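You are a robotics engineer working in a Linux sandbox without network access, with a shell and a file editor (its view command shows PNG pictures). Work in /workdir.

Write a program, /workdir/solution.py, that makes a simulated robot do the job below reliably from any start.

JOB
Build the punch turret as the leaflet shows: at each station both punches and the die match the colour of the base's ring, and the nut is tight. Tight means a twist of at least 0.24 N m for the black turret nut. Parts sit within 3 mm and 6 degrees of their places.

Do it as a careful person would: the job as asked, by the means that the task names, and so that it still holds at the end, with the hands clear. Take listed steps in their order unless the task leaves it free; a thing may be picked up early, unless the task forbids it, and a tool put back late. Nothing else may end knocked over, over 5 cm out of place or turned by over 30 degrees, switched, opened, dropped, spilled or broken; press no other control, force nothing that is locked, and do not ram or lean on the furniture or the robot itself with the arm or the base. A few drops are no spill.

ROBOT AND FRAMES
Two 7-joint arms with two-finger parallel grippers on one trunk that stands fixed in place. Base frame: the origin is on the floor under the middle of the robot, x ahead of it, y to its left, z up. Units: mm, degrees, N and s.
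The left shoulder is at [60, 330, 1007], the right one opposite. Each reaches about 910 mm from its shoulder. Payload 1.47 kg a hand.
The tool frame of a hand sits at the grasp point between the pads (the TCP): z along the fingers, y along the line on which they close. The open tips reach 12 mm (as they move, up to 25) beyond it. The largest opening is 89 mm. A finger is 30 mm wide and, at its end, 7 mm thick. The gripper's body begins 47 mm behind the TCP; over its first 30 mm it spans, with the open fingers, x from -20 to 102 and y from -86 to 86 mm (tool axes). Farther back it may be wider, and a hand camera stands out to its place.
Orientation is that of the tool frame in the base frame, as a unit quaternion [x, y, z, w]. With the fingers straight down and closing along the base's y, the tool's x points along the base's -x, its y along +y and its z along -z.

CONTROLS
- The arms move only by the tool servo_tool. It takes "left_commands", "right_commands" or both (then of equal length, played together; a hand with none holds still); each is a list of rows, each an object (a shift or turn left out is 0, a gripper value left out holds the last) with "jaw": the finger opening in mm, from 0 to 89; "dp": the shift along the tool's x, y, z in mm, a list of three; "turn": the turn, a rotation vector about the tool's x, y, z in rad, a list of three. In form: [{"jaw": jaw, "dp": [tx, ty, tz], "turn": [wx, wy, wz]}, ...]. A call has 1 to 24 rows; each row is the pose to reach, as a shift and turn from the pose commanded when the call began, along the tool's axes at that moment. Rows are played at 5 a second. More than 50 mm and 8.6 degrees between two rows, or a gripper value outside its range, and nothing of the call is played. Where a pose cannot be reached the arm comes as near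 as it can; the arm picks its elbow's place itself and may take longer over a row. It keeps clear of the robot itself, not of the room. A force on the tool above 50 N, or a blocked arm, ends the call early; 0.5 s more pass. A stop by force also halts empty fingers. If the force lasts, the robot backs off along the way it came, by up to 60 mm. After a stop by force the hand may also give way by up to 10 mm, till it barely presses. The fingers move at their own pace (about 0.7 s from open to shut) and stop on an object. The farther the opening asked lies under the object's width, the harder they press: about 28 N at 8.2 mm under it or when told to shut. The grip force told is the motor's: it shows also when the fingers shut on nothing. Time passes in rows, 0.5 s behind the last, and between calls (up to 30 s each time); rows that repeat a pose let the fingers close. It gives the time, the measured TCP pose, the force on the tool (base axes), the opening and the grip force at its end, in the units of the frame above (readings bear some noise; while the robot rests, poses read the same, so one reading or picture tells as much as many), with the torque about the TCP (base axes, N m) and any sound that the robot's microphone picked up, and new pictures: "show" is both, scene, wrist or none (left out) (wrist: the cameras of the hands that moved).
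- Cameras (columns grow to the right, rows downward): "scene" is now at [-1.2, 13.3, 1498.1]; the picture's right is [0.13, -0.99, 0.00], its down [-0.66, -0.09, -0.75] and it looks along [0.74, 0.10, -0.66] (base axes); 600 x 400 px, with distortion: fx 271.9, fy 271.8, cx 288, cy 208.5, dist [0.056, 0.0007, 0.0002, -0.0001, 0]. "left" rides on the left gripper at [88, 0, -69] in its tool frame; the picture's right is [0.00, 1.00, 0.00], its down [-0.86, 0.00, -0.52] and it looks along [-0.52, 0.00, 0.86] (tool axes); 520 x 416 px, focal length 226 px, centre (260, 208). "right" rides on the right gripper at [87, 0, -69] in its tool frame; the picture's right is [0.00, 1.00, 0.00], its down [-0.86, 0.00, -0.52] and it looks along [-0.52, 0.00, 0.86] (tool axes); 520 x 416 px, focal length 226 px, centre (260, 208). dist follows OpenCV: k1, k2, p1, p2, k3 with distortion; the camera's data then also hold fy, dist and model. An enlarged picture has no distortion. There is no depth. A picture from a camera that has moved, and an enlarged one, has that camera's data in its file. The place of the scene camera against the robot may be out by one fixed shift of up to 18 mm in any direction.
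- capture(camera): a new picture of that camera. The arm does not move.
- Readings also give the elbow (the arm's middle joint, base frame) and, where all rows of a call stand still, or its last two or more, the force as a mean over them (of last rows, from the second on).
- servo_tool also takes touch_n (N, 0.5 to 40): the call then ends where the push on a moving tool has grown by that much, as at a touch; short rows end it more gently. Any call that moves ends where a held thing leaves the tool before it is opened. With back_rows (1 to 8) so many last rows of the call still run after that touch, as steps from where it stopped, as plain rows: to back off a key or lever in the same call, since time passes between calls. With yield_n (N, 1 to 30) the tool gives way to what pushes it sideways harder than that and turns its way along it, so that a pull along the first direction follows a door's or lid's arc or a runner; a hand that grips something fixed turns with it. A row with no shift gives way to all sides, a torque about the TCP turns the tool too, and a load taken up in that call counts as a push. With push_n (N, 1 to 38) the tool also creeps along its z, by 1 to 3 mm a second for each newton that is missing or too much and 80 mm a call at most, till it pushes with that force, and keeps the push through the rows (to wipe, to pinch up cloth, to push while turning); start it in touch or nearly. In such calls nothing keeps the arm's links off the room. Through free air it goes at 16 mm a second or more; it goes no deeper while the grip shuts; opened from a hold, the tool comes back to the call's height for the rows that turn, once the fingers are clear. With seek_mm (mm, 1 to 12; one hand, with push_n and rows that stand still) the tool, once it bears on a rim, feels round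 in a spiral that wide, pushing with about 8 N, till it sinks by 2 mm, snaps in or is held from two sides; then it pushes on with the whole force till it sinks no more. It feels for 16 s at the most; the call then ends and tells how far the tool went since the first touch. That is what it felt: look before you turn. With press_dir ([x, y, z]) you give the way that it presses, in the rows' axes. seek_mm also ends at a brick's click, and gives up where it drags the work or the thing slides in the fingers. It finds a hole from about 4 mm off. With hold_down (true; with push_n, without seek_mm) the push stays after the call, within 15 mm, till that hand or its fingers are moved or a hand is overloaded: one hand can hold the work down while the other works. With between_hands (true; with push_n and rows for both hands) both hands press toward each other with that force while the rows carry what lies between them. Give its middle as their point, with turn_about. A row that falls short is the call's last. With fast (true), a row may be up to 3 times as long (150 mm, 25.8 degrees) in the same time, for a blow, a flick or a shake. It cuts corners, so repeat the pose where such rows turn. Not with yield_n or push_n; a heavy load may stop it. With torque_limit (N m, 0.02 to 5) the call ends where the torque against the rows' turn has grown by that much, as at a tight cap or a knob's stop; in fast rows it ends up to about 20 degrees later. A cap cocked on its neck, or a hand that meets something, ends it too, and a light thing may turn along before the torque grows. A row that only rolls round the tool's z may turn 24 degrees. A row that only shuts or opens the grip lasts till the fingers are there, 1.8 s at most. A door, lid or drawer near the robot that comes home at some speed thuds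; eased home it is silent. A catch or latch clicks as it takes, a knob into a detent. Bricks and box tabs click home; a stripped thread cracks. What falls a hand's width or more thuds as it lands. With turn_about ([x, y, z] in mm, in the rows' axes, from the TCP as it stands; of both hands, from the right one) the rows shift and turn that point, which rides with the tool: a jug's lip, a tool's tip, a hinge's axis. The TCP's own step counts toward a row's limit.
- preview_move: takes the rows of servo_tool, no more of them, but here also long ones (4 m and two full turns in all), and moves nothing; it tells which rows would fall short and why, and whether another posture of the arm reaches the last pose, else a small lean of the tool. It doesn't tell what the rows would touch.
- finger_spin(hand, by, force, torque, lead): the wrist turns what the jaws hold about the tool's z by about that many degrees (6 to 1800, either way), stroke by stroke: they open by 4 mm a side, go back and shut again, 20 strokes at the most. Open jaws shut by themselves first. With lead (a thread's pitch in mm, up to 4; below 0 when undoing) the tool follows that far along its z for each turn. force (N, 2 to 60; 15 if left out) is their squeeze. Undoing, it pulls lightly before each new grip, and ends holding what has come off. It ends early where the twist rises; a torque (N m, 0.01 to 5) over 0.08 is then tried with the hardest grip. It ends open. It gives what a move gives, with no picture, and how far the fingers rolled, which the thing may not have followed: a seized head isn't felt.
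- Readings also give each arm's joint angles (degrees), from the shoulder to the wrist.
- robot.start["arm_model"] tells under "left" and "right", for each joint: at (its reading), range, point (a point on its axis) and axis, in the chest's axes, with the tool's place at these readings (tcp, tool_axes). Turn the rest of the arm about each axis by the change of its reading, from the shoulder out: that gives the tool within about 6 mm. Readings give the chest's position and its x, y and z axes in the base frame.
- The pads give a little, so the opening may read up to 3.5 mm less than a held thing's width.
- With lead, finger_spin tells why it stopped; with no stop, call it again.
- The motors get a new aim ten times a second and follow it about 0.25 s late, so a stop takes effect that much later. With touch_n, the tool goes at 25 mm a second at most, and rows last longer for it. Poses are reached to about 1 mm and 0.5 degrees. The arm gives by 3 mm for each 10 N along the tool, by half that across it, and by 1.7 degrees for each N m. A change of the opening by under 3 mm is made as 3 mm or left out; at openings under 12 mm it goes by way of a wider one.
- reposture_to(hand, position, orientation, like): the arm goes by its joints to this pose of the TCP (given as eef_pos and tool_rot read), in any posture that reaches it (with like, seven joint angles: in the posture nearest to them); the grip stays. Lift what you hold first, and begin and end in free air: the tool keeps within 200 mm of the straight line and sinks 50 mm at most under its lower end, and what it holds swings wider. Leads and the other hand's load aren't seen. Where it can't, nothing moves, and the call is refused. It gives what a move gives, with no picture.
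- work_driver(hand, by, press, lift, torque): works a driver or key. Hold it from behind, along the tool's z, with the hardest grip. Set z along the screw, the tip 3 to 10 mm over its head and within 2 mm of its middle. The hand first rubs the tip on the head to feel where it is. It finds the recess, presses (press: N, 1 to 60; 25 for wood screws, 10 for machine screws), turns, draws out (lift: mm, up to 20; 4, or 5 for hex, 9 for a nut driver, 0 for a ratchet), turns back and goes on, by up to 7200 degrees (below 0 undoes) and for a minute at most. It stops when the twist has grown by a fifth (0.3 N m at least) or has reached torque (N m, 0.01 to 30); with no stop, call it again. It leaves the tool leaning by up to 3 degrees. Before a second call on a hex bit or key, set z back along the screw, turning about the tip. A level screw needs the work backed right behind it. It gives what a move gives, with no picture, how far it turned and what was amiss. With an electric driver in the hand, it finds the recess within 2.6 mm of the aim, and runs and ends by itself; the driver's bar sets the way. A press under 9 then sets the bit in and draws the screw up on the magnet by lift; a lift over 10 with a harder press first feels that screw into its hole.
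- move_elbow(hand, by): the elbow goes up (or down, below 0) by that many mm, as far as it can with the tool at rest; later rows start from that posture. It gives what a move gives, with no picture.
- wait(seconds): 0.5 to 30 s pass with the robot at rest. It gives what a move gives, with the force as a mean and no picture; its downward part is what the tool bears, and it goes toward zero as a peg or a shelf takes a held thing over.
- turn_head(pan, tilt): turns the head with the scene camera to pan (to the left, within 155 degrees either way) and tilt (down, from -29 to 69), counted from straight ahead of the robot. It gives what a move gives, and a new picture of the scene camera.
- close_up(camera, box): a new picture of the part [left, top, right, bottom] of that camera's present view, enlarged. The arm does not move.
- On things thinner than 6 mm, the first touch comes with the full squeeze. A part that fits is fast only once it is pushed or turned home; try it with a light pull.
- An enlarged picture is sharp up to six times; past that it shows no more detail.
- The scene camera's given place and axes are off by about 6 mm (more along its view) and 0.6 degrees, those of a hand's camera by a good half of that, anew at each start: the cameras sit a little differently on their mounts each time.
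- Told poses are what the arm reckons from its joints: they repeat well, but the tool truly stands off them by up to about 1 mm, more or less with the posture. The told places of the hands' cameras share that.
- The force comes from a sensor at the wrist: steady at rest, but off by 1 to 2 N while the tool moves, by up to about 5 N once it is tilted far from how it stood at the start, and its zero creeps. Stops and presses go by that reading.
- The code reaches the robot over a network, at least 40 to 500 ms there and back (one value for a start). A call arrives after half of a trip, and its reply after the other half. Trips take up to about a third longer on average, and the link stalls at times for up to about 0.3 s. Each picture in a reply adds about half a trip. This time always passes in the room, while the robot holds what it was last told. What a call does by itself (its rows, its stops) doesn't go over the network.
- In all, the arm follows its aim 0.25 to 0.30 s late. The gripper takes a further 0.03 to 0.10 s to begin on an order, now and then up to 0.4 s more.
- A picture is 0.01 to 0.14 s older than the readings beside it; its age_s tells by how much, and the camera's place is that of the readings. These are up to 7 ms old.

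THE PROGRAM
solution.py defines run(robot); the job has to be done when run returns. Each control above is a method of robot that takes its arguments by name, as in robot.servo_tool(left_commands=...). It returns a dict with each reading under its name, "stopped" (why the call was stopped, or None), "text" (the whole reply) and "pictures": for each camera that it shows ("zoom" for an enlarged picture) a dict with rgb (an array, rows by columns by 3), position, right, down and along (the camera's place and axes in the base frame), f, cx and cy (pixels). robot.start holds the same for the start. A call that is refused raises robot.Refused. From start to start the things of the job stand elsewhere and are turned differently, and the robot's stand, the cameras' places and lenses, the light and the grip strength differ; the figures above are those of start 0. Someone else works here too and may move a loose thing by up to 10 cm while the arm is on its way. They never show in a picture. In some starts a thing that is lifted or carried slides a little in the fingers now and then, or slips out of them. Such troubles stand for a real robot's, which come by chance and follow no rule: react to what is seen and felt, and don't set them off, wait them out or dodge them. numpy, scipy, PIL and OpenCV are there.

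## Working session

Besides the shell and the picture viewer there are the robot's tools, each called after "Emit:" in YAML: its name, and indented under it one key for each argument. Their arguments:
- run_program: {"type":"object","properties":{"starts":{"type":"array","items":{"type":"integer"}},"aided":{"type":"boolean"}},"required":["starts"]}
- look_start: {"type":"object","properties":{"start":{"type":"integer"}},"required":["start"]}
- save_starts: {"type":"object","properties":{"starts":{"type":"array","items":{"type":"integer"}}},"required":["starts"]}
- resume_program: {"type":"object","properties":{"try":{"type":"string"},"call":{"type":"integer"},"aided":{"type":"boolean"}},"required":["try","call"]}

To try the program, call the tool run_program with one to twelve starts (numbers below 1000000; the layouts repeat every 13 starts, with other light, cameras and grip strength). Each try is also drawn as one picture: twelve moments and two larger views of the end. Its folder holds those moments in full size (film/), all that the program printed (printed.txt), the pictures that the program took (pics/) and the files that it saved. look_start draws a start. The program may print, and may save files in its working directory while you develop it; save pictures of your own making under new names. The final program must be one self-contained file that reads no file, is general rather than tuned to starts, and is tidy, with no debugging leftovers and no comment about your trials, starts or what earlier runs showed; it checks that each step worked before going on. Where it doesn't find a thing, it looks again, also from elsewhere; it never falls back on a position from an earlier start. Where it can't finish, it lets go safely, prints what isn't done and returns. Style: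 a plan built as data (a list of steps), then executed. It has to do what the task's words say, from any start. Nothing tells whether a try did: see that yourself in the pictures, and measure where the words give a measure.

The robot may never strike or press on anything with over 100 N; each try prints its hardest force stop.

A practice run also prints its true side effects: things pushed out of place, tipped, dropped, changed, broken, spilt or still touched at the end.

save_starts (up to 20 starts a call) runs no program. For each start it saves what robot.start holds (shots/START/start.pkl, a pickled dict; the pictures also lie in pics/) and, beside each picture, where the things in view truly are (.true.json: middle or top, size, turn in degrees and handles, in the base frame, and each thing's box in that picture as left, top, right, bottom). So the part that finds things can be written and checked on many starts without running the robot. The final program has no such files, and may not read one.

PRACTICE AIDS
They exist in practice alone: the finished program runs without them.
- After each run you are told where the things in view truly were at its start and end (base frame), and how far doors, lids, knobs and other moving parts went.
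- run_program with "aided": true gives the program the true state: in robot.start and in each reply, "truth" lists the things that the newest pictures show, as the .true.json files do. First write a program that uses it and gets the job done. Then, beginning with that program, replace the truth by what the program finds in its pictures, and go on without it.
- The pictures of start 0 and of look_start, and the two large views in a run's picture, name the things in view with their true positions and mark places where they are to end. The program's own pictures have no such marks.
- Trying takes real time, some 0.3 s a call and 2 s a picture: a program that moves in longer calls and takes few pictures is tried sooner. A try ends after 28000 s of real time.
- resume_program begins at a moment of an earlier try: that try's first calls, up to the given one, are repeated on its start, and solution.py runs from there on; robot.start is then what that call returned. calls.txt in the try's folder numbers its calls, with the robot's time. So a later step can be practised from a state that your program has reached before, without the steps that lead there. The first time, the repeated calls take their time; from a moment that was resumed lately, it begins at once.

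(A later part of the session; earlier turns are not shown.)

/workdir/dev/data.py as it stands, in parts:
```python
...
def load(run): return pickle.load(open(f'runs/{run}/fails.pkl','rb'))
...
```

Emit:
run_program:
  starts: [3003,3004,3005,3006,3007,3008,3009,3011,3012,3013,3014,3015]

```text
start 3003: the program ran to its end; ended at 1123 s after 740 calls; force stops 0; side effects: none; picture: runs/036_start3003/film.png
truly, at the start (base frame, mm): turret base middle [602.0, 111.0, 998.0], turned -90.0 degrees; silver die table middle [546.0, 345.0, 924.0], turned -96.0 degrees; blue punch guide middle [715.0, 328.0, 918.0], turned -96.0 degrees; brass turret spacer middle [845.0, 274.0, 921.0], turned -96.0 degrees; green lower punch middle [596.0, -91.0, 943.0], turned -98.0 degrees; green die middle [522.0, -80.0, 909.0], turned -98.0 degrees; green upper punch middle [680.0, -103.0, 945.0], turned -98.0 degrees; red lower punch middle [578.0, -213.0, 943.0], turned -98.0 degrees; red die middle [504.0, -203.0, 909.0], turned -98.0 degrees; red upper punch middle [662.0, -226.0, 945.0], turned -98.0 degrees; green lower punch middle [587.0, -152.0, 943.0], turned -98.0 degrees; green die middle [513.0, -141.0, 909.0], turned -98.0 degrees; green upper punch middle [671.0, -164.0, 945.0], turned -98.0 degrees; red lower punch middle [569.0, -275.0, 943.0], turned -98.0 degrees; red die middle [495.0, -264.0, 909.0], turned -98.0 degrees; red upper punch middle [653.0, -287.0, 945.0], turned -98.0 degrees
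truly, at the end (base frame, mm): turret base middle [576.0, 99.0, 998.0], turned -93.0 degrees; silver die table middle [576.0, 100.0, 993.0], turned -93.0 degrees; blue punch guide middle [576.0, 99.0, 1078.0], turned -92.0 degrees; brass turret spacer middle [576.0, 100.0, 1039.0], turned -98.0 degrees; green lower punch middle [544.0, 134.0, 949.0], turned -85.0 degrees; green die middle [544.0, 134.0, 992.0], turned -112.0 degrees; green upper punch middle [544.0, 134.0, 1045.0], turned -146.0 degrees; red lower punch middle [611.0, 131.0, 949.0], turned -166.0 degrees; red die middle [611.0, 131.0, 992.0], turned -153.0 degrees; red upper punch middle [542.0, 67.0, 1045.0], turned -69.0 degrees; green lower punch middle [608.0, 65.0, 949.0], turned 14.0 degrees; green die middle [608.0, 65.0, 992.0], turned -44.0 degrees; green upper punch middle [607.0, 65.0, 1045.0], turned -79.0 degrees; red lower punch middle [542.0, 67.0, 949.0], turned -106.0 degrees; red die middle [541.0, 67.0, 992.0], turned -107.0 degrees; red upper punch middle [610.0, 131.0, 1046.0], turned -107.0 degrees
The turret is built.

start 3004: the program ran to its end; ended at 1261 s after 757 calls; force stops 0; side effects: none; picture: runs/036_start3004/film.png
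truly, at the start (base frame, mm): turret base middle [584.0, 91.0, 998.0], turned -103.0 degrees; silver die table middle [544.0, 332.0, 924.0], turned -87.0 degrees; blue punch guide middle [714.0, 342.0, 918.0], turned -87.0 degrees; brass turret spacer middle [851.0, 310.0, 921.0], turned -87.0 degrees; green lower punch middle [554.0, -94.0, 943.0], turned -78.0 degrees; green die middle [481.0, -110.0, 909.0], turned -78.0 degrees; green upper punch middle [637.0, -76.0, 945.0], turned -78.0 degrees; red lower punch middle [580.0, -215.0, 943.0], turned -78.0 degrees; red die middle [506.0, -231.0, 909.0], turned -78.0 degrees; red upper punch middle [663.0, -198.0, 945.0], turned -78.0 degrees; green lower punch middle [567.0, -155.0, 943.0], turned -78.0 degrees; green die middle [494.0, -170.0, 909.0], turned -78.0 degrees; green upper punch middle [650.0, -137.0, 945.0], turned -78.0 degrees; red lower punch middle [593.0, -276.0, 943.0], turned -78.0 degrees; red die middle [519.0, -292.0, 909.0], turned -78.0 degrees; red upper punch middle [676.0, -258.0, 945.0], turned -78.0 degrees
truly, at the end (base frame, mm): turret base middle [576.0, 97.0, 998.0], turned -94.0 degrees; silver die table middle [575.0, 97.0, 993.0], turned -94.0 degrees; blue punch guide middle [576.0, 97.0, 1078.0], turned -94.0 degrees; brass turret spacer middle [575.0, 97.0, 1039.0], turned -90.0 degrees; green lower punch middle [545.0, 133.0, 949.0], turned -87.0 degrees; green die middle [545.0, 132.0, 992.0], turned -69.0 degrees; green upper punch middle [545.0, 133.0, 1045.0], turned -135.0 degrees; red lower punch middle [611.0, 128.0, 949.0], turned -148.0 degrees; red die middle [611.0, 128.0, 992.0], turned -133.0 degrees; red upper punch middle [540.0, 67.0, 1045.0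], turned -78.0 degrees; green lower punch middle [606.0, 62.0, 949.0], turned -28.0 degrees; green die middle [606.0, 62.0, 992.0], turned -45.0 degrees; green upper punch middle [606.0, 61.0, 1045.0], turned -68.0 degrees; red lower punch middle [540.0, 67.0, 949.0], turned -87.0 degrees; red die middle [540.0, 67.0, 992.0], turned -98.0 degrees; red upper punch middle [611.0, 127.0, 1045.0], turned -80.0 degrees
The turret is built.

start 3005: the program ran to its end; ended at 1114 s after 732 calls; force stops 0; side effects: none; picture: runs/036_start3005/film.png
truly, at the start (base frame, mm): turret base middle [585.0, 110.0, 998.0], turned -87.0 degrees; silver die table middle [513.0, 306.0, 924.0], turned -87.0 degrees; blue punch guide middle [683.0, 315.0, 918.0], turned -87.0 degrees; brass turret spacer middle [820.0, 281.0, 921.0], turned -87.0 degrees; green lower punch middle [588.0, -76.0, 943.0], turned -88.0 degrees; green die middle [513.0, -79.0, 909.0], turned -88.0 degrees; green upper punch middle [673.0, -72.0, 945.0], turned -88.0 degrees; red lower punch middle [593.0, -200.0, 943.0], turned -88.0 degrees; red die middle [518.0, -202.0, 909.0], turned -88.0 degrees; red upper punch middle [678.0, -196.0, 945.0], turned -88.0 degrees; green lower punch middle [591.0, -138.0, 943.0], turned -88.0 degrees; green die middle [516.0, -140.0, 909.0], turned -88.0 degrees; green upper punch middle [676.0, -134.0, 945.0], turned -88.0 degrees; red lower punch middle [596.0, -261.0, 943.0], turned -88.0 degrees; red die middle [521.0, -264.0, 909.0], turned -88.0 degrees; red upper punch middle [681.0, -258.0, 945.0], turned -88.0 degrees
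truly, at the end (base frame, mm): turret base middle [577.0, 101.0, 998.0], turned -93.0 degrees; silver die table middle [577.0, 101.0, 993.0], turned -93.0 degrees; blue punch guide middle [577.0, 100.0, 1078.0], turned -92.0 degrees; brass turret spacer middle [578.0, 101.0, 1039.0], turned -90.0 degrees; green lower punch middle [546.0, 136.0, 949.0], turned -81.0 degrees; green die middle [545.0, 135.0, 992.0], turned -82.0 degrees; green upper punch middle [546.0, 135.0, 1045.0], turned -133.0 degrees; red lower punch middle [612.0, 132.0, 949.0], turned -155.0 degrees; red die middle [612.0, 132.0, 992.0], turned -148.0 degrees; red upper punch middle [543.0, 69.0, 1045.0], turned -102.0 degrees; green lower punch middle [609.0, 66.0, 949.0], turned -1.0 degrees; green die middle [609.0, 66.0, 992.0], turned -43.0 degrees; green upper punch middle [609.0, 66.0, 1045.0], turned -70.0 degrees; red lower punch middle [543.0, 69.0, 949.0], turned -96.0 degrees; red die middle [543.0, 69.0, 992.0], turned -107.0 degrees; red upper punch middle [612.0, 132.0, 1045.0], turned -133.0 degrees
The turret is built.

start 3006: the program ran to its end; ended at 1164 s after 720 calls; force stops 0; side effects: none; picture: runs/036_start3006/film.png
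truly, at the start (base frame, mm): turret base middle [645.0, 85.0, 998.0], turned -73.0 degrees; silver die table middle [549.0, 346.0, 924.0], turned -95.0 degrees; blue punch guide middle [718.0, 331.0, 918.0], turned -95.0 degrees; brass turret spacer middle [849.0, 279.0, 921.0], turned -95.0 degrees; green lower punch middle [581.0, -88.0, 943.0], turned -95.0 degrees; green die middle [506.0, -81.0, 909.0], turned -95.0 degrees; green upper punch middle [666.0, -96.0, 945.0], turned -95.0 degrees; red lower punch middle [569.0, -211.0, 943.0], turned -95.0 degrees; red die middle [495.0, -204.0, 909.0], turned -95.0 degrees; red upper punch middle [654.0, -219.0, 945.0], turned -95.0 degrees; green lower punch middle [575.0, -149.0, 943.0], turned -95.0 degrees; green die middle [501.0, -142.0, 909.0], turned -95.0 degrees; green upper punch middle [660.0, -157.0, 945.0], turned -95.0 degrees; red lower punch middle [564.0, -273.0, 943.0], turned -95.0 degrees; red die middle [489.0, -266.0, 909.0], turned -95.0 degrees; red upper punch middle [648.0, -281.0, 945.0], turned -95.0 degrees
truly, at the end (base frame, mm): turret base middle [575.0, 96.0, 998.0], turned -94.0 degrees; silver die table middle [575.0, 96.0, 993.0], turned -94.0 degrees; blue punch guide middle [575.0, 96.0, 1078.0], turned -93.0 degrees; brass turret spacer middle [575.0, 96.0, 1039.0], turned -99.0 degrees; green lower punch middle [544.0, 131.0, 949.0], turned -89.0 degrees; green die middle [544.0, 131.0, 992.0], turned -94.0 degrees; green upper punch middle [544.0, 130.0, 1045.0], turned -145.0 degrees; red lower punch middle [610.0, 127.0, 949.0], turned -164.0 degrees; red die middle [610.0, 127.0, 992.0], turned -145.0 degrees; red upper punch middle [541.0, 65.0, 1045.0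], turned -67.0 degrees; green lower punch middle [606.0, 61.0, 949.0], turned -4.0 degrees; green die middle [607.0, 61.0, 992.0], turned -97.0 degrees; green upper punch middle [607.0, 61.0, 1045.0], turned -72.0 degrees; red lower punch middle [540.0, 65.0, 949.0], turned -104.0 degrees; red die middle [540.0, 65.0, 992.0], turned -110.0 degrees; red upper punch middle [610.0, 128.0, 1045.0], turned -100.0 degrees
The turret is built.

start 3007: the program ran to its end; ended at 1082 s after 742 calls; force stops 0; side effects: none; picture: runs/036_start3007/film.png
truly, at the start (base frame, mm): turret base middle [611.0, 87.0, 998.0], turned -72.0 degrees; silver die table middle [550.0, 339.0, 924.0], turned -98.0 degrees; blue punch guide middle [718.0, 316.0, 918.0], turned -98.0 degrees; brass turret spacer middle [846.0, 257.0, 921.0], turned -98.0 degrees; green lower punch middle [573.0, -81.0, 943.0], turned -90.0 degrees; green die middle [498.0, -80.0, 909.0], turned -90.0 degrees; green upper punch middle [658.0, -82.0, 945.0], turned -90.0 degrees; red lower punch middle [572.0, -205.0, 943.0], turned -90.0 degrees; red die middle [497.0, -204.0, 909.0], turned -90.0 degrees; red upper punch middle [657.0, -206.0, 945.0], turned -90.0 degrees; green lower punch middle [573.0, -143.0, 943.0], turned -90.0 degrees; green die middle [498.0, -142.0, 909.0], turned -90.0 degrees; green upper punch middle [658.0, -144.0, 945.0], turned -90.0 degrees; red lower punch middle [572.0, -267.0, 943.0], turned -90.0 degrees; red die middle [497.0, -266.0, 909.0], turned -90.0 degrees; red upper punch middle [657.0, -268.0, 945.0], turned -90.0 degrees
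truly, at the end (base frame, mm): turret base middle [575.0, 94.0, 998.0], turned -93.0 degrees; silver die table middle [575.0, 94.0, 993.0], turned -93.0 degrees; blue punch guide middle [575.0, 94.0, 1078.0], turned -92.0 degrees; brass turret spacer middle [575.0, 94.0, 1039.0], turned -106.0 degrees; green lower punch middle [543.0, 129.0, 949.0], turned -98.0 degrees; green die middle [543.0, 128.0, 992.0], turned -81.0 degrees; green upper punch middle [544.0, 128.0, 1045.0], turned -149.0 degrees; red lower punch middle [610.0, 126.0, 949.0], turned -158.0 degrees; red die middle [610.0, 126.0, 992.0], turned -148.0 degrees; red upper punch middle [542.0, 62.0, 1045.0], turned -89.0 degrees; green lower punch middle [607.0, 60.0, 949.0], turned -8.0 degrees; green die middle [607.0, 60.0, 992.0], turned -92.0 degrees; green upper punch middle [607.0, 60.0, 1045.0], turned -83.0 degrees; red lower punch middle [541.0, 62.0, 949.0], turned -98.0 degrees; red die middle [541.0, 62.0, 992.0], turned -99.0 degrees; red upper punch middle [610.0, 126.0, 1045.0], turned -120.0 degrees
The turret is built.

start 3008: the program ran to its end; ended at 1045 s after 740 calls; force stops 0; side effects: none; picture: runs/036_start3008/film.png
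truly, at the start (base frame, mm): turret base middle [663.0, 91.0, 998.0], turned -99.0 degrees; silver die table middle [563.0, 316.0, 924.0], turned -87.0 degrees; blue punch guide middle [733.0, 324.0, 918.0], turned -87.0 degrees; brass turret spacer middle [870.0, 291.0, 921.0], turned -87.0 degrees; green lower punch middle [561.0, -84.0, 943.0], turned -88.0 degrees; green die middle [486.0, -88.0, 909.0], turned -88.0 degrees; green upper punch middle [646.0, -81.0, 945.0], turned -88.0 degrees; red lower punch middle [566.0, -208.0, 943.0], turned -88.0 degrees; red die middle [491.0, -211.0, 909.0], turned -88.0 degrees; red upper punch middle [651.0, -205.0, 945.0], turned -88.0 degrees; green lower punch middle [563.0, -146.0, 943.0], turned -88.0 degrees; green die middle [489.0, -150.0, 909.0], turned -88.0 degrees; green upper punch middle [648.0, -143.0, 945.0], turned -88.0 degrees; red lower punch middle [569.0, -270.0, 943.0], turned -88.0 degrees; red die middle [494.0, -273.0, 909.0], turned -88.0 degrees; red upper punch middle [653.0, -267.0, 945.0], turned -88.0 degrees
truly, at the end (base frame, mm): turret base middle [581.0, 95.0, 998.0], turned -93.0 degrees; silver die table middle [581.0, 95.0, 993.0], turned -93.0 degrees; blue punch guide middle [581.0, 95.0, 1078.0], turned -93.0 degrees; brass turret spacer middle [581.0, 95.0, 1039.0], turned -90.0 degrees; green lower punch middle [549.0, 130.0, 949.0], turned -96.0 degrees; green die middle [549.0, 130.0, 992.0], turned -83.0 degrees; green upper punch middle [550.0, 130.0, 1045.0], turned -135.0 degrees; red lower punch middle [615.0, 126.0, 949.0], turned -156.0 degrees; red die middle [616.0, 126.0, 992.0], turned -148.0 degrees; red upper punch middle [546.0, 64.0, 1045.0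], turned -62.0 degrees; green lower punch middle [613.0, 60.0, 949.0], turned -20.0 degrees; green die middle [612.0, 60.0, 992.0], turned -42.0 degrees; green upper punch middle [613.0, 60.0, 1045.0], turned -80.0 degrees; red lower punch middle [546.0, 64.0, 949.0], turned -96.0 degrees; red die middle [546.0, 64.0, 992.0], turned -99.0 degrees; red upper punch middle [616.0, 126.0, 1045.0], turned -75.0 degrees
The turret is built.

start 3009: the program ran to its end; ended at 1272 s after 739 calls; force stops 0; side effects: none; picture: runs/036_start3009/film.png
truly, at the start (base frame, mm): turret base middle [584.0, 109.0, 998.0], turned -113.0 degrees; silver die table middle [527.0, 321.0, 924.0], turned -81.0 degrees; blue punch guide middle [695.0, 347.0, 918.0], turned -81.0 degrees; brass turret spacer middle [834.0, 329.0, 921.0], turned -81.0 degrees; green lower punch middle [555.0, -62.0, 943.0], turned -88.0 degrees; green die middle [480.0, -65.0, 909.0], turned -88.0 degrees; green upper punch middle [640.0, -59.0, 945.0], turned -88.0 degrees; red lower punch middle [560.0, -186.0, 943.0], turned -88.0 degrees; red die middle [485.0, -189.0, 909.0], turned -88.0 degrees; red upper punch middle [645.0, -183.0, 945.0], turned -88.0 degrees; green lower punch middle [557.0, -124.0, 943.0], turned -88.0 degrees; green die middle [482.0, -127.0, 909.0], turned -88.0 degrees; green upper punch middle [642.0, -121.0, 945.0], turned -88.0 degrees; red lower punch middle [562.0, -248.0, 943.0], turned -88.0 degrees; red die middle [487.0, -251.0, 909.0], turned -88.0 degrees; red upper punch middle [647.0, -244.0, 945.0], turned -88.0 degrees
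truly, at the end (base frame, mm): turret base middle [577.0, 103.0, 998.0], turned -95.0 degrees; silver die table middle [577.0, 103.0, 993.0], turned -96.0 degrees; blue punch guide middle [577.0, 103.0, 1078.0], turned -95.0 degrees; brass turret spacer middle [577.0, 103.0, 1039.0], turned -86.0 degrees; green lower punch middle [547.0, 139.0, 949.0], turned -83.0 degrees; green die middle [547.0, 139.0, 992.0], turned -85.0 degrees; green upper punch middle [547.0, 139.0, 1045.0], turned -150.0 degrees; red lower punch middle [613.0, 133.0, 949.0], turned -158.0 degrees; red die middle [613.0, 132.0, 992.0], turned -147.0 degrees; red upper punch middle [541.0, 73.0, 1045.0], turned -88.0 degrees; green lower punch middle [607.0, 66.0, 949.0], turned -83.0 degrees; green die middle [607.0, 66.0, 992.0], turned -45.0 degrees; green upper punch middle [606.0, 66.0, 1045.0], turned -78.0 degrees; red lower punch middle [541.0, 73.0, 949.0], turned -98.0 degrees; red die middle [540.0, 73.0, 992.0], turned -112.0 degrees; red upper punch middle [613.0, 132.0, 1045.0], turned -130.0 degrees
The turret is built.

start 3011: the program ran to its end; ended at 1061 s after 740 calls; force stops 0; side effects: none; picture: runs/036_start3011/film.png
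truly, at the start (base frame, mm): turret base middle [626.0, 99.0, 998.0], turned -81.0 degrees; silver die table middle [550.0, 293.0, 924.0], turned -90.0 degrees; blue punch guide middle [720.0, 292.0, 918.0], turned -90.0 degrees; brass turret spacer middle [854.0, 252.0, 921.0], turned -90.0 degrees; green lower punch middle [628.0, -78.0, 943.0], turned -109.0 degrees; green die middle [557.0, -53.0, 909.0], turned -109.0 degrees; green upper punch middle [708.0, -106.0, 945.0], turned -109.0 degrees; red lower punch middle [587.0, -195.0, 943.0], turned -109.0 degrees; red die middle [516.0, -171.0, 909.0], turned -109.0 degrees; red upper punch middle [667.0, -223.0, 945.0], turned -109.0 degrees; green lower punch middle [607.0, -137.0, 943.0], turned -109.0 degrees; green die middle [536.0, -112.0, 909.0], turned -109.0 degrees; green upper punch middle [688.0, -164.0, 945.0], turned -109.0 degrees; red lower punch middle [567.0, -254.0, 943.0], turned -109.0 degrees; red die middle [496.0, -229.0, 909.0], turned -109.0 degrees; red upper punch middle [647.0, -282.0, 945.0], turned -109.0 degrees
truly, at the end (base frame, mm): turret base middle [577.0, 98.0, 998.0], turned -93.0 degrees; silver die table middle [577.0, 97.0, 993.0], turned -93.0 degrees; blue punch guide middle [577.0, 97.0, 1078.0], turned -93.0 degrees; brass turret spacer middle [577.0, 97.0, 1039.0], turned -94.0 degrees; green lower punch middle [546.0, 133.0, 949.0], turned -118.0 degrees; green die middle [546.0, 132.0, 992.0], turned -141.0 degrees; green upper punch middle [546.0, 132.0, 1045.0], turned -156.0 degrees; red lower punch middle [612.0, 128.0, 949.0], turned -177.0 degrees; red die middle [612.0, 129.0, 992.0], turned -173.0 degrees; red upper punch middle [542.0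, 66.0, 1045.0], turned -79.0 degrees; green die middle [608.0, 62.0, 992.0], turned -46.0 degrees; green upper punch middle [608.0, 62.0, 1045.0], turned -82.0 degrees; red lower punch middle [542.0, 66.0, 949.0], turned -78.0 degrees; red die middle [542.0, 66.0, 992.0], turned -99.0 degrees; red upper punch middle [612.0, 129.0, 1045.0], turned -105.0 degrees; black turret nut middle [577.0, 98.0, 1104.0], turned 67.0 degrees
The turret is built.

start 3012: the program ran to its end; ended at 1166 s after 735 calls; force stops 0; side effects: none; picture: runs/036_start3012/film.png
truly, at the start (base frame, mm): turret base middle [652.0, 86.0, 998.0], turned -96.0 degrees; silver die table middle [507.0, 307.0, 924.0], turned -87.0 degrees; blue punch guide middle [676.0, 316.0, 918.0], turned -87.0 degrees; brass turret spacer middle [813.0, 283.0, 921.0], turned -87.0 degrees; green lower punch middle [574.0, -102.0, 943.0], turned -92.0 degrees; green die middle [499.0, -99.0, 909.0], turned -92.0 degrees; green upper punch middle [659.0, -105.0, 945.0], turned -92.0 degrees; red lower punch middle [569.0, -225.0, 943.0], turned -92.0 degrees; red die middle [494.0, -223.0, 909.0], turned -92.0 degrees; red upper punch middle [654.0, -229.0, 945.0], turned -92.0 degrees; green lower punch middle [571.0, -164.0, 943.0], turned -92.0 degrees; green die middle [497.0, -161.0, 909.0], turned -92.0 degrees; green upper punch middle [656.0, -167.0, 945.0], turned -92.0 degrees; red lower punch middle [567.0, -287.0, 943.0], turned -92.0 degrees; red die middle [492.0, -285.0, 909.0], turned -92.0 degrees; red upper punch middle [652.0, -291.0, 945.0], turned -92.0 degrees
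truly, at the end (base frame, mm): turret base middle [581.0, 95.0, 998.0], turned -94.0 degrees; silver die table middle [581.0, 95.0, 993.0], turned -94.0 degrees; blue punch guide middle [581.0, 95.0, 1078.0], turned -93.0 degrees; brass turret spacer middle [581.0, 95.0, 1039.0], turned -91.0 degrees; green lower punch middle [550.0, 130.0, 949.0], turned -96.0 degrees; green die middle [550.0, 130.0, 992.0], turned -94.0 degrees; green upper punch middle [550.0, 130.0, 1045.0], turned -129.0 degrees; red lower punch middle [617.0, 126.0, 949.0], turned -161.0 degrees; red die middle [617.0, 126.0, 992.0], turned -145.0 degrees; red upper punch middle [546.0, 64.0, 1045.0], turned -46.0 degrees; green lower punch middle [612.0, 60.0, 949.0], turned 9.0 degrees; green die middle [612.0, 60.0, 992.0], turned -94.0 degrees; green upper punch middle [612.0, 60.0, 1045.0], turned -75.0 degrees; red lower punch middle [546.0, 64.0, 949.0], turned -101.0 degrees; red die middle [546.0, 64.0, 992.0], turned -103.0 degrees; red upper punch middle [616.0, 126.0, 1045.0], turned -108.0 degrees
The turret is built.

start 3013: the program ran to its end; ended at 1273 s after 801 calls; force stops 0; side effects: none; picture: runs/036_start3013/film.png
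truly, at the start (base frame, mm): turret base middle [616.0, 100.0, 998.0], turned -87.0 degrees; silver die table middle [544.0, 371.0, 924.0], turned -100.0 degrees; blue punch guide middle [711.0, 340.0, 918.0], turned -100.0 degrees; brass turret spacer middle [836.0, 277.0, 921.0], turned -100.0 degrees; green lower punch middle [576.0, -54.0, 943.0], turned -82.0 degrees; green die middle [502.0, -65.0, 909.0], turned -82.0 degrees; green upper punch middle [660.0, -42.0, 945.0], turned -82.0 degrees; red lower punch middle [594.0, -177.0, 943.0], turned -82.0 degrees; red die middle [520.0, -188.0, 909.0], turned -82.0 degrees; red upper punch middle [678.0, -164.0, 945.0], turned -82.0 degrees; green lower punch middle [585.0, -115.0, 943.0], turned -82.0 degrees; green die middle [511.0, -126.0, 909.0], turned -82.0 degrees; green upper punch middle [669.0, -103.0, 945.0], turned -82.0 degrees; red lower punch middle [603.0, -238.0, 943.0], turned -82.0 degrees; red die middle [529.0, -249.0, 909.0], turned -82.0 degrees; red upper punch middle [687.0, -226.0, 945.0], turned -82.0 degrees
truly, at the end (base frame, mm): turret base middle [576.0, 99.0, 998.0], turned -93.0 degrees; silver die table middle [576.0, 99.0, 993.0], turned -93.0 degrees; blue punch guide middle [576.0, 99.0, 1078.0], turned -92.0 degrees; brass turret spacer middle [577.0, 99.0, 1039.0], turned -104.0 degrees; green lower punch middle [545.0, 134.0, 949.0], turned -89.0 degrees; green die middle [545.0, 133.0, 992.0], turned -83.0 degrees; green upper punch middle [545.0, 133.0, 1045.0], turned -141.0 degrees; red lower punch middle [611.0, 130.0, 949.0], turned -150.0 degrees; red die middle [611.0, 130.0, 992.0], turned -148.0 degrees; red upper punch middle [542.0, 67.0, 1045.0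], turned -112.0 degrees; green lower punch middle [608.0, 64.0, 949.0], turned -100.0 degrees; green die middle [608.0, 64.0, 992.0], turned -93.0 degrees; green upper punch middle [608.0, 64.0, 1045.0], turned -73.0 degrees; red lower punch middle [542.0, 67.0, 949.0], turned -79.0 degrees; red die middle [541.0, 67.0, 992.0], turned -101.0 degrees; red upper punch middle [611.0, 131.0, 1045.0], turned -98.0 degrees
Setback: the red lower punch slipped out of the right hand
Setback: the red die is not where it was
The turret is built.

start 3014: the program ran to its end; ended at 1181 s after 764 calls; force stops 0; side effects: none; picture: runs/036_start3014/film.png
truly, at the start (base frame, mm): turret base middle [593.0, 94.0, 998.0], turned -119.0 degrees; silver die table middle [512.0, 340.0, 924.0], turned -87.0 degrees; blue punch guide middle [682.0, 349.0, 918.0], turned -87.0 degrees; brass turret spacer middle [819.0, 317.0, 921.0], turned -87.0 degrees; green lower punch middle [594.0, -71.0, 943.0], turned -90.0 degrees; green die middle [519.0, -71.0, 909.0], turned -90.0 degrees; green upper punch middle [679.0, -72.0, 945.0], turned -90.0 degrees; red lower punch middle [593.0, -195.0, 943.0], turned -90.0 degrees; red die middle [518.0, -195.0, 909.0], turned -90.0 degrees; red upper punch middle [678.0, -196.0, 945.0], turned -90.0 degrees; green lower punch middle [593.0, -133.0, 943.0], turned -90.0 degrees; green die middle [518.0, -133.0, 909.0], turned -90.0 degrees; green upper punch middle [678.0, -134.0, 945.0], turned -90.0 degrees; red lower punch middle [593.0, -257.0, 943.0], turned -90.0 degrees; red die middle [518.0, -257.0, 909.0], turned -90.0 degrees; red upper punch middle [678.0, -258.0, 945.0], turned -90.0 degrees
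truly, at the end (base frame, mm): turret base middle [579.0, 100.0, 998.0], turned -93.0 degrees; silver die table middle [579.0, 100.0, 993.0], turned -93.0 degrees; blue punch guide middle [580.0, 99.0, 1078.0], turned -93.0 degrees; brass turret spacer middle [580.0, 100.0, 1039.0], turned -90.0 degrees; green lower punch middle [548.0, 135.0, 949.0], turned -84.0 degrees; green die middle [549.0, 135.0, 992.0], turned -95.0 degrees; green upper punch middle [549.0, 135.0, 1045.0], turned -139.0 degrees; red lower punch middle [614.0, 131.0, 949.0], turned -159.0 degrees; red die middle [615.0, 130.0, 992.0], turned -155.0 degrees; red upper punch middle [545.0, 68.0, 1045.0], turned -101.0 degrees; green lower punch middle [611.0, 65.0, 949.0], turned 11.0 degrees; green die middle [611.0, 65.0, 992.0], turned -91.0 degrees; green upper punch middle [611.0, 65.0, 1045.0], turned -73.0 degrees; red lower punch middle [545.0, 68.0, 949.0], turned -99.0 degrees; red die middle [544.0, 68.0, 992.0], turned -108.0 degrees; red upper punch middle [615.0, 130.0, 1045.0], turned -76.0 degrees
Setback: the base is not where it was
The turret is built.

start 3015: the program ran to its end; ended at 1445 s after 778 calls; force stops 0; side effects: none; picture: runs/036_start3015/film.png
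truly, at the start (base frame, mm): turret base middle [669.0, 103.0, 998.0], turned -79.0 degrees; silver die table middle [521.0, 322.0, 924.0], turned -81.0 degrees; blue punch guide middle [689.0, 350.0, 918.0], turned -81.0 degrees; brass turret spacer middle [828.0, 332.0, 921.0], turned -81.0 degrees; green lower punch middle [560.0, -85.0, 943.0], turned -75.0 degrees; green die middle [487.0, -105.0, 909.0], turned -75.0 degrees; green upper punch middle [642.0, -63.0, 945.0], turned -75.0 degrees; red lower punch middle [592.0, -205.0, 943.0], turned -75.0 degrees; red die middle [519.0, -225.0, 909.0], turned -75.0 degrees; red upper punch middle [674.0, -183.0, 945.0], turned -75.0 degrees; green lower punch middle [576.0, -145.0, 943.0], turned -75.0 degrees; green die middle [503.0, -165.0, 909.0], turned -75.0 degrees; green upper punch middle [658.0, -123.0, 945.0], turned -75.0 degrees; red lower punch middle [608.0, -265.0, 943.0], turned -75.0 degrees; red die middle [535.0, -285.0, 909.0], turned -75.0 degrees; red upper punch middle [690.0, -243.0, 945.0], turned -75.0 degrees
truly, at the end (base frame, mm): turret base middle [578.0, 99.0, 998.0], turned -94.0 degrees; silver die table middle [578.0, 99.0, 993.0], turned -3.0 degrees; blue punch guide middle [578.0, 99.0, 1078.0], turned -94.0 degrees; brass turret spacer middle [578.0, 99.0, 1039.0], turned -84.0 degrees; green lower punch middle [547.0, 134.0, 949.0], turned -84.0 degrees; green die middle [547.0, 134.0, 992.0], turned -93.0 degrees; green upper punch middle [547.0, 134.0, 1045.0], turned -133.0 degrees; red lower punch middle [613.0, 130.0, 949.0], turned -148.0 degrees; red die middle [614.0, 130.0, 992.0], turned -97.0 degrees; red upper punch middle [543.0, 68.0, 1045.0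], turned -86.0 degrees; green lower punch middle [609.0, 64.0, 949.0], turned -28.0 degrees; green die middle [609.0, 64.0, 992.0], turned -93.0 degrees; green upper punch middle [609.0, 64.0, 1045.0], turned -67.0 degrees; red lower punch middle [543.0, 68.0, 949.0], turned -75.0 degrees; red die middle [543.0, 68.0, 992.0], turned -94.0 degrees; red upper punch middle [613.0, 130.0, 1045.0], turned -73.0 degrees
Setback: the green die slipped out of the left hand
The turret is built.
```

```bash
cd /workdir; python3 dev/final_sheet2.py 036; python3 - <<'E'
import cv2,numpy as np,glob,os,json
a=cv2.resize(cv2.imread('dev/a.png'),(960,576),interpolation=cv2.INTER_AREA); b=cv2.resize(cv2.imread('dev/b.png'),(960,576),interpolation=cv2.INTER_AREA)
num=lambda f:int(os.path.basename(f).split('_')[0])
def aim(j,z):
    d=np.array(j['along'])+np.array(j['right'])*(260-j['cx'])/j['f']+np.array(j['down'])*(208-j['cy'])/j['f']; p=np.array(j['position']); return p+d*(z-p[2])/d[2]
P=sorted(glob.glob('runs/036_start3015/pics/*_zoom.png'),key=num); J=[json.load(open(p[:-3]+'json')) for p in P]
hand=[i for i,j in enumerate(J) if j['position'][0]>200]
rack=next(i for i in hand if aim(J[i],940)[1]<-30 and i>15); k=next(n for n,i in enumerate(hand) if i>rack and aim(J[i],920)[1]>260)
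ims=[cv2.imread(P[hand[k]]),cv2.imread(P[hand[k+7]])]
P=sorted(glob.glob('runs/036_start3011/pics/*_zoom.png'),key=num); J=[json.load(open(p[:-3]+'json')) for p in P]
hand=[i for i,j in enumerate(J) if j['position'][0]>200]
ims+=[cv2.imread(P[-1]),cv2.imread(sorted(glob.glob('runs/036_start3011/film/*'))[-1])]
cv2.imwrite('dev/c.png',np.vstack([np.hstack([a,b]),np.hstack([cv2.resize(i,(480,384),interpolation=cv2.INTER_AREA) for i in ims])]))
E
```

```text
(no output)
```

View /workdir/dev/c.png

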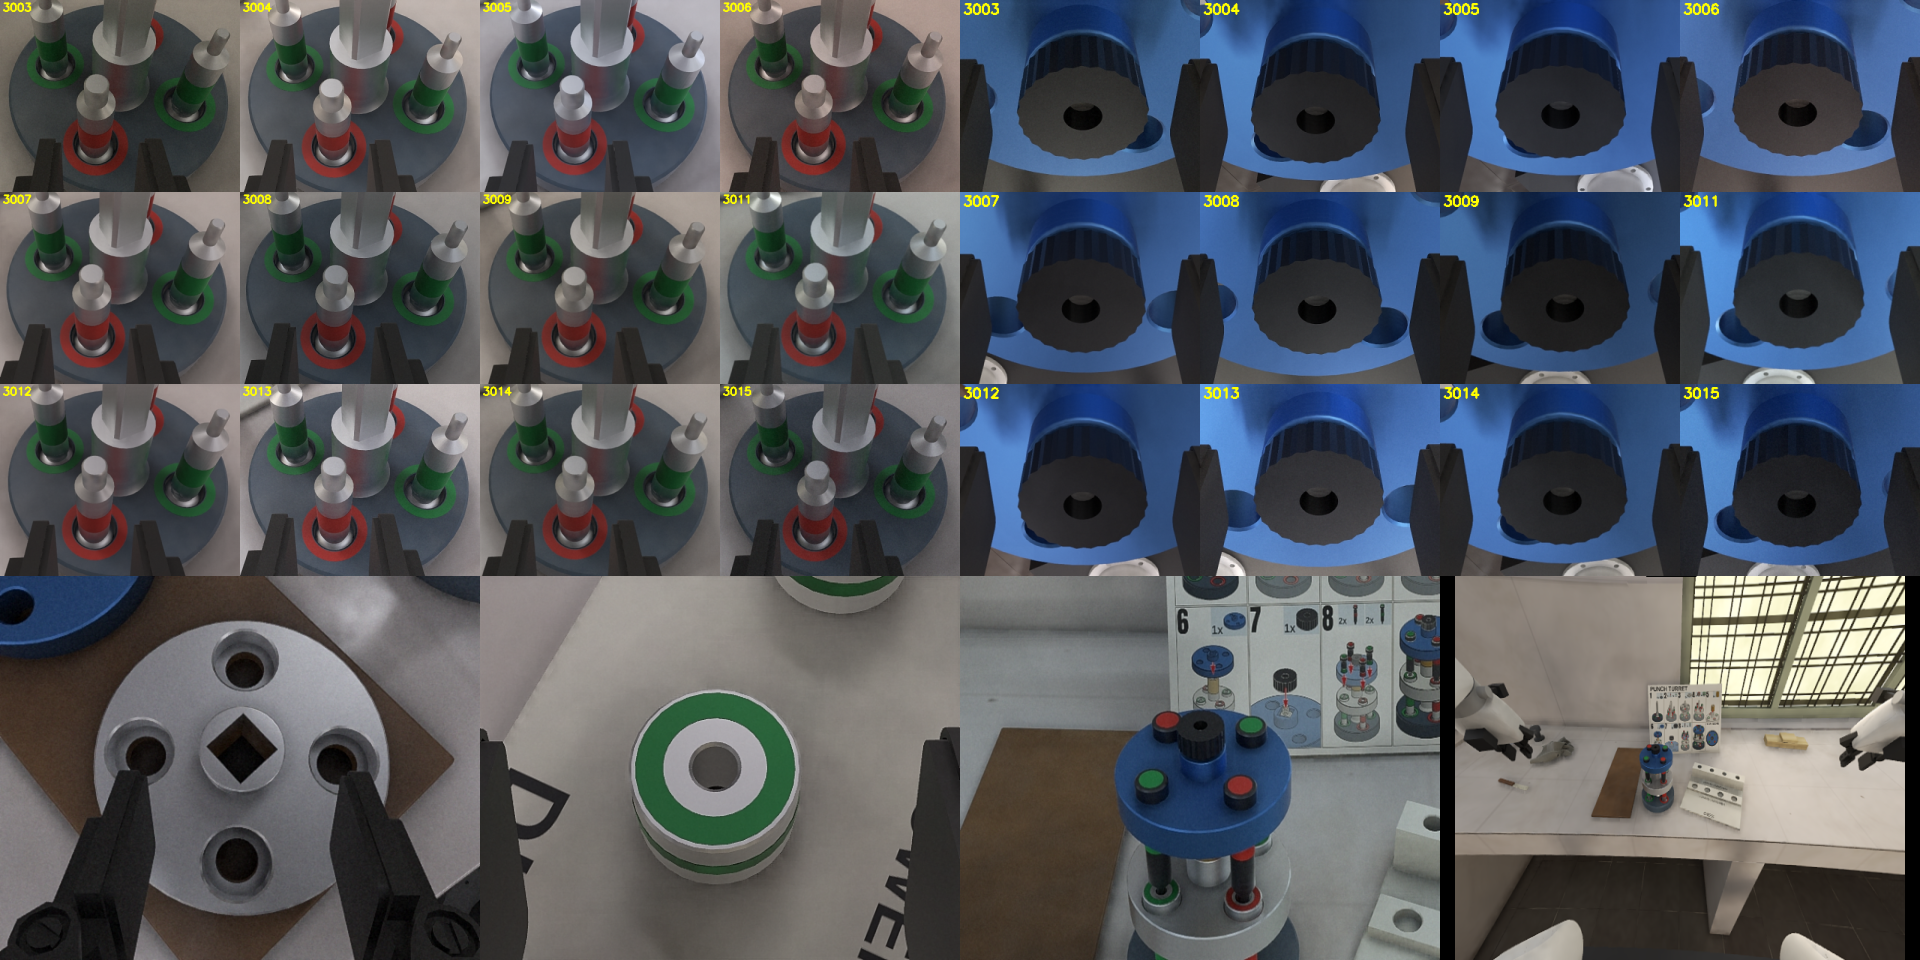

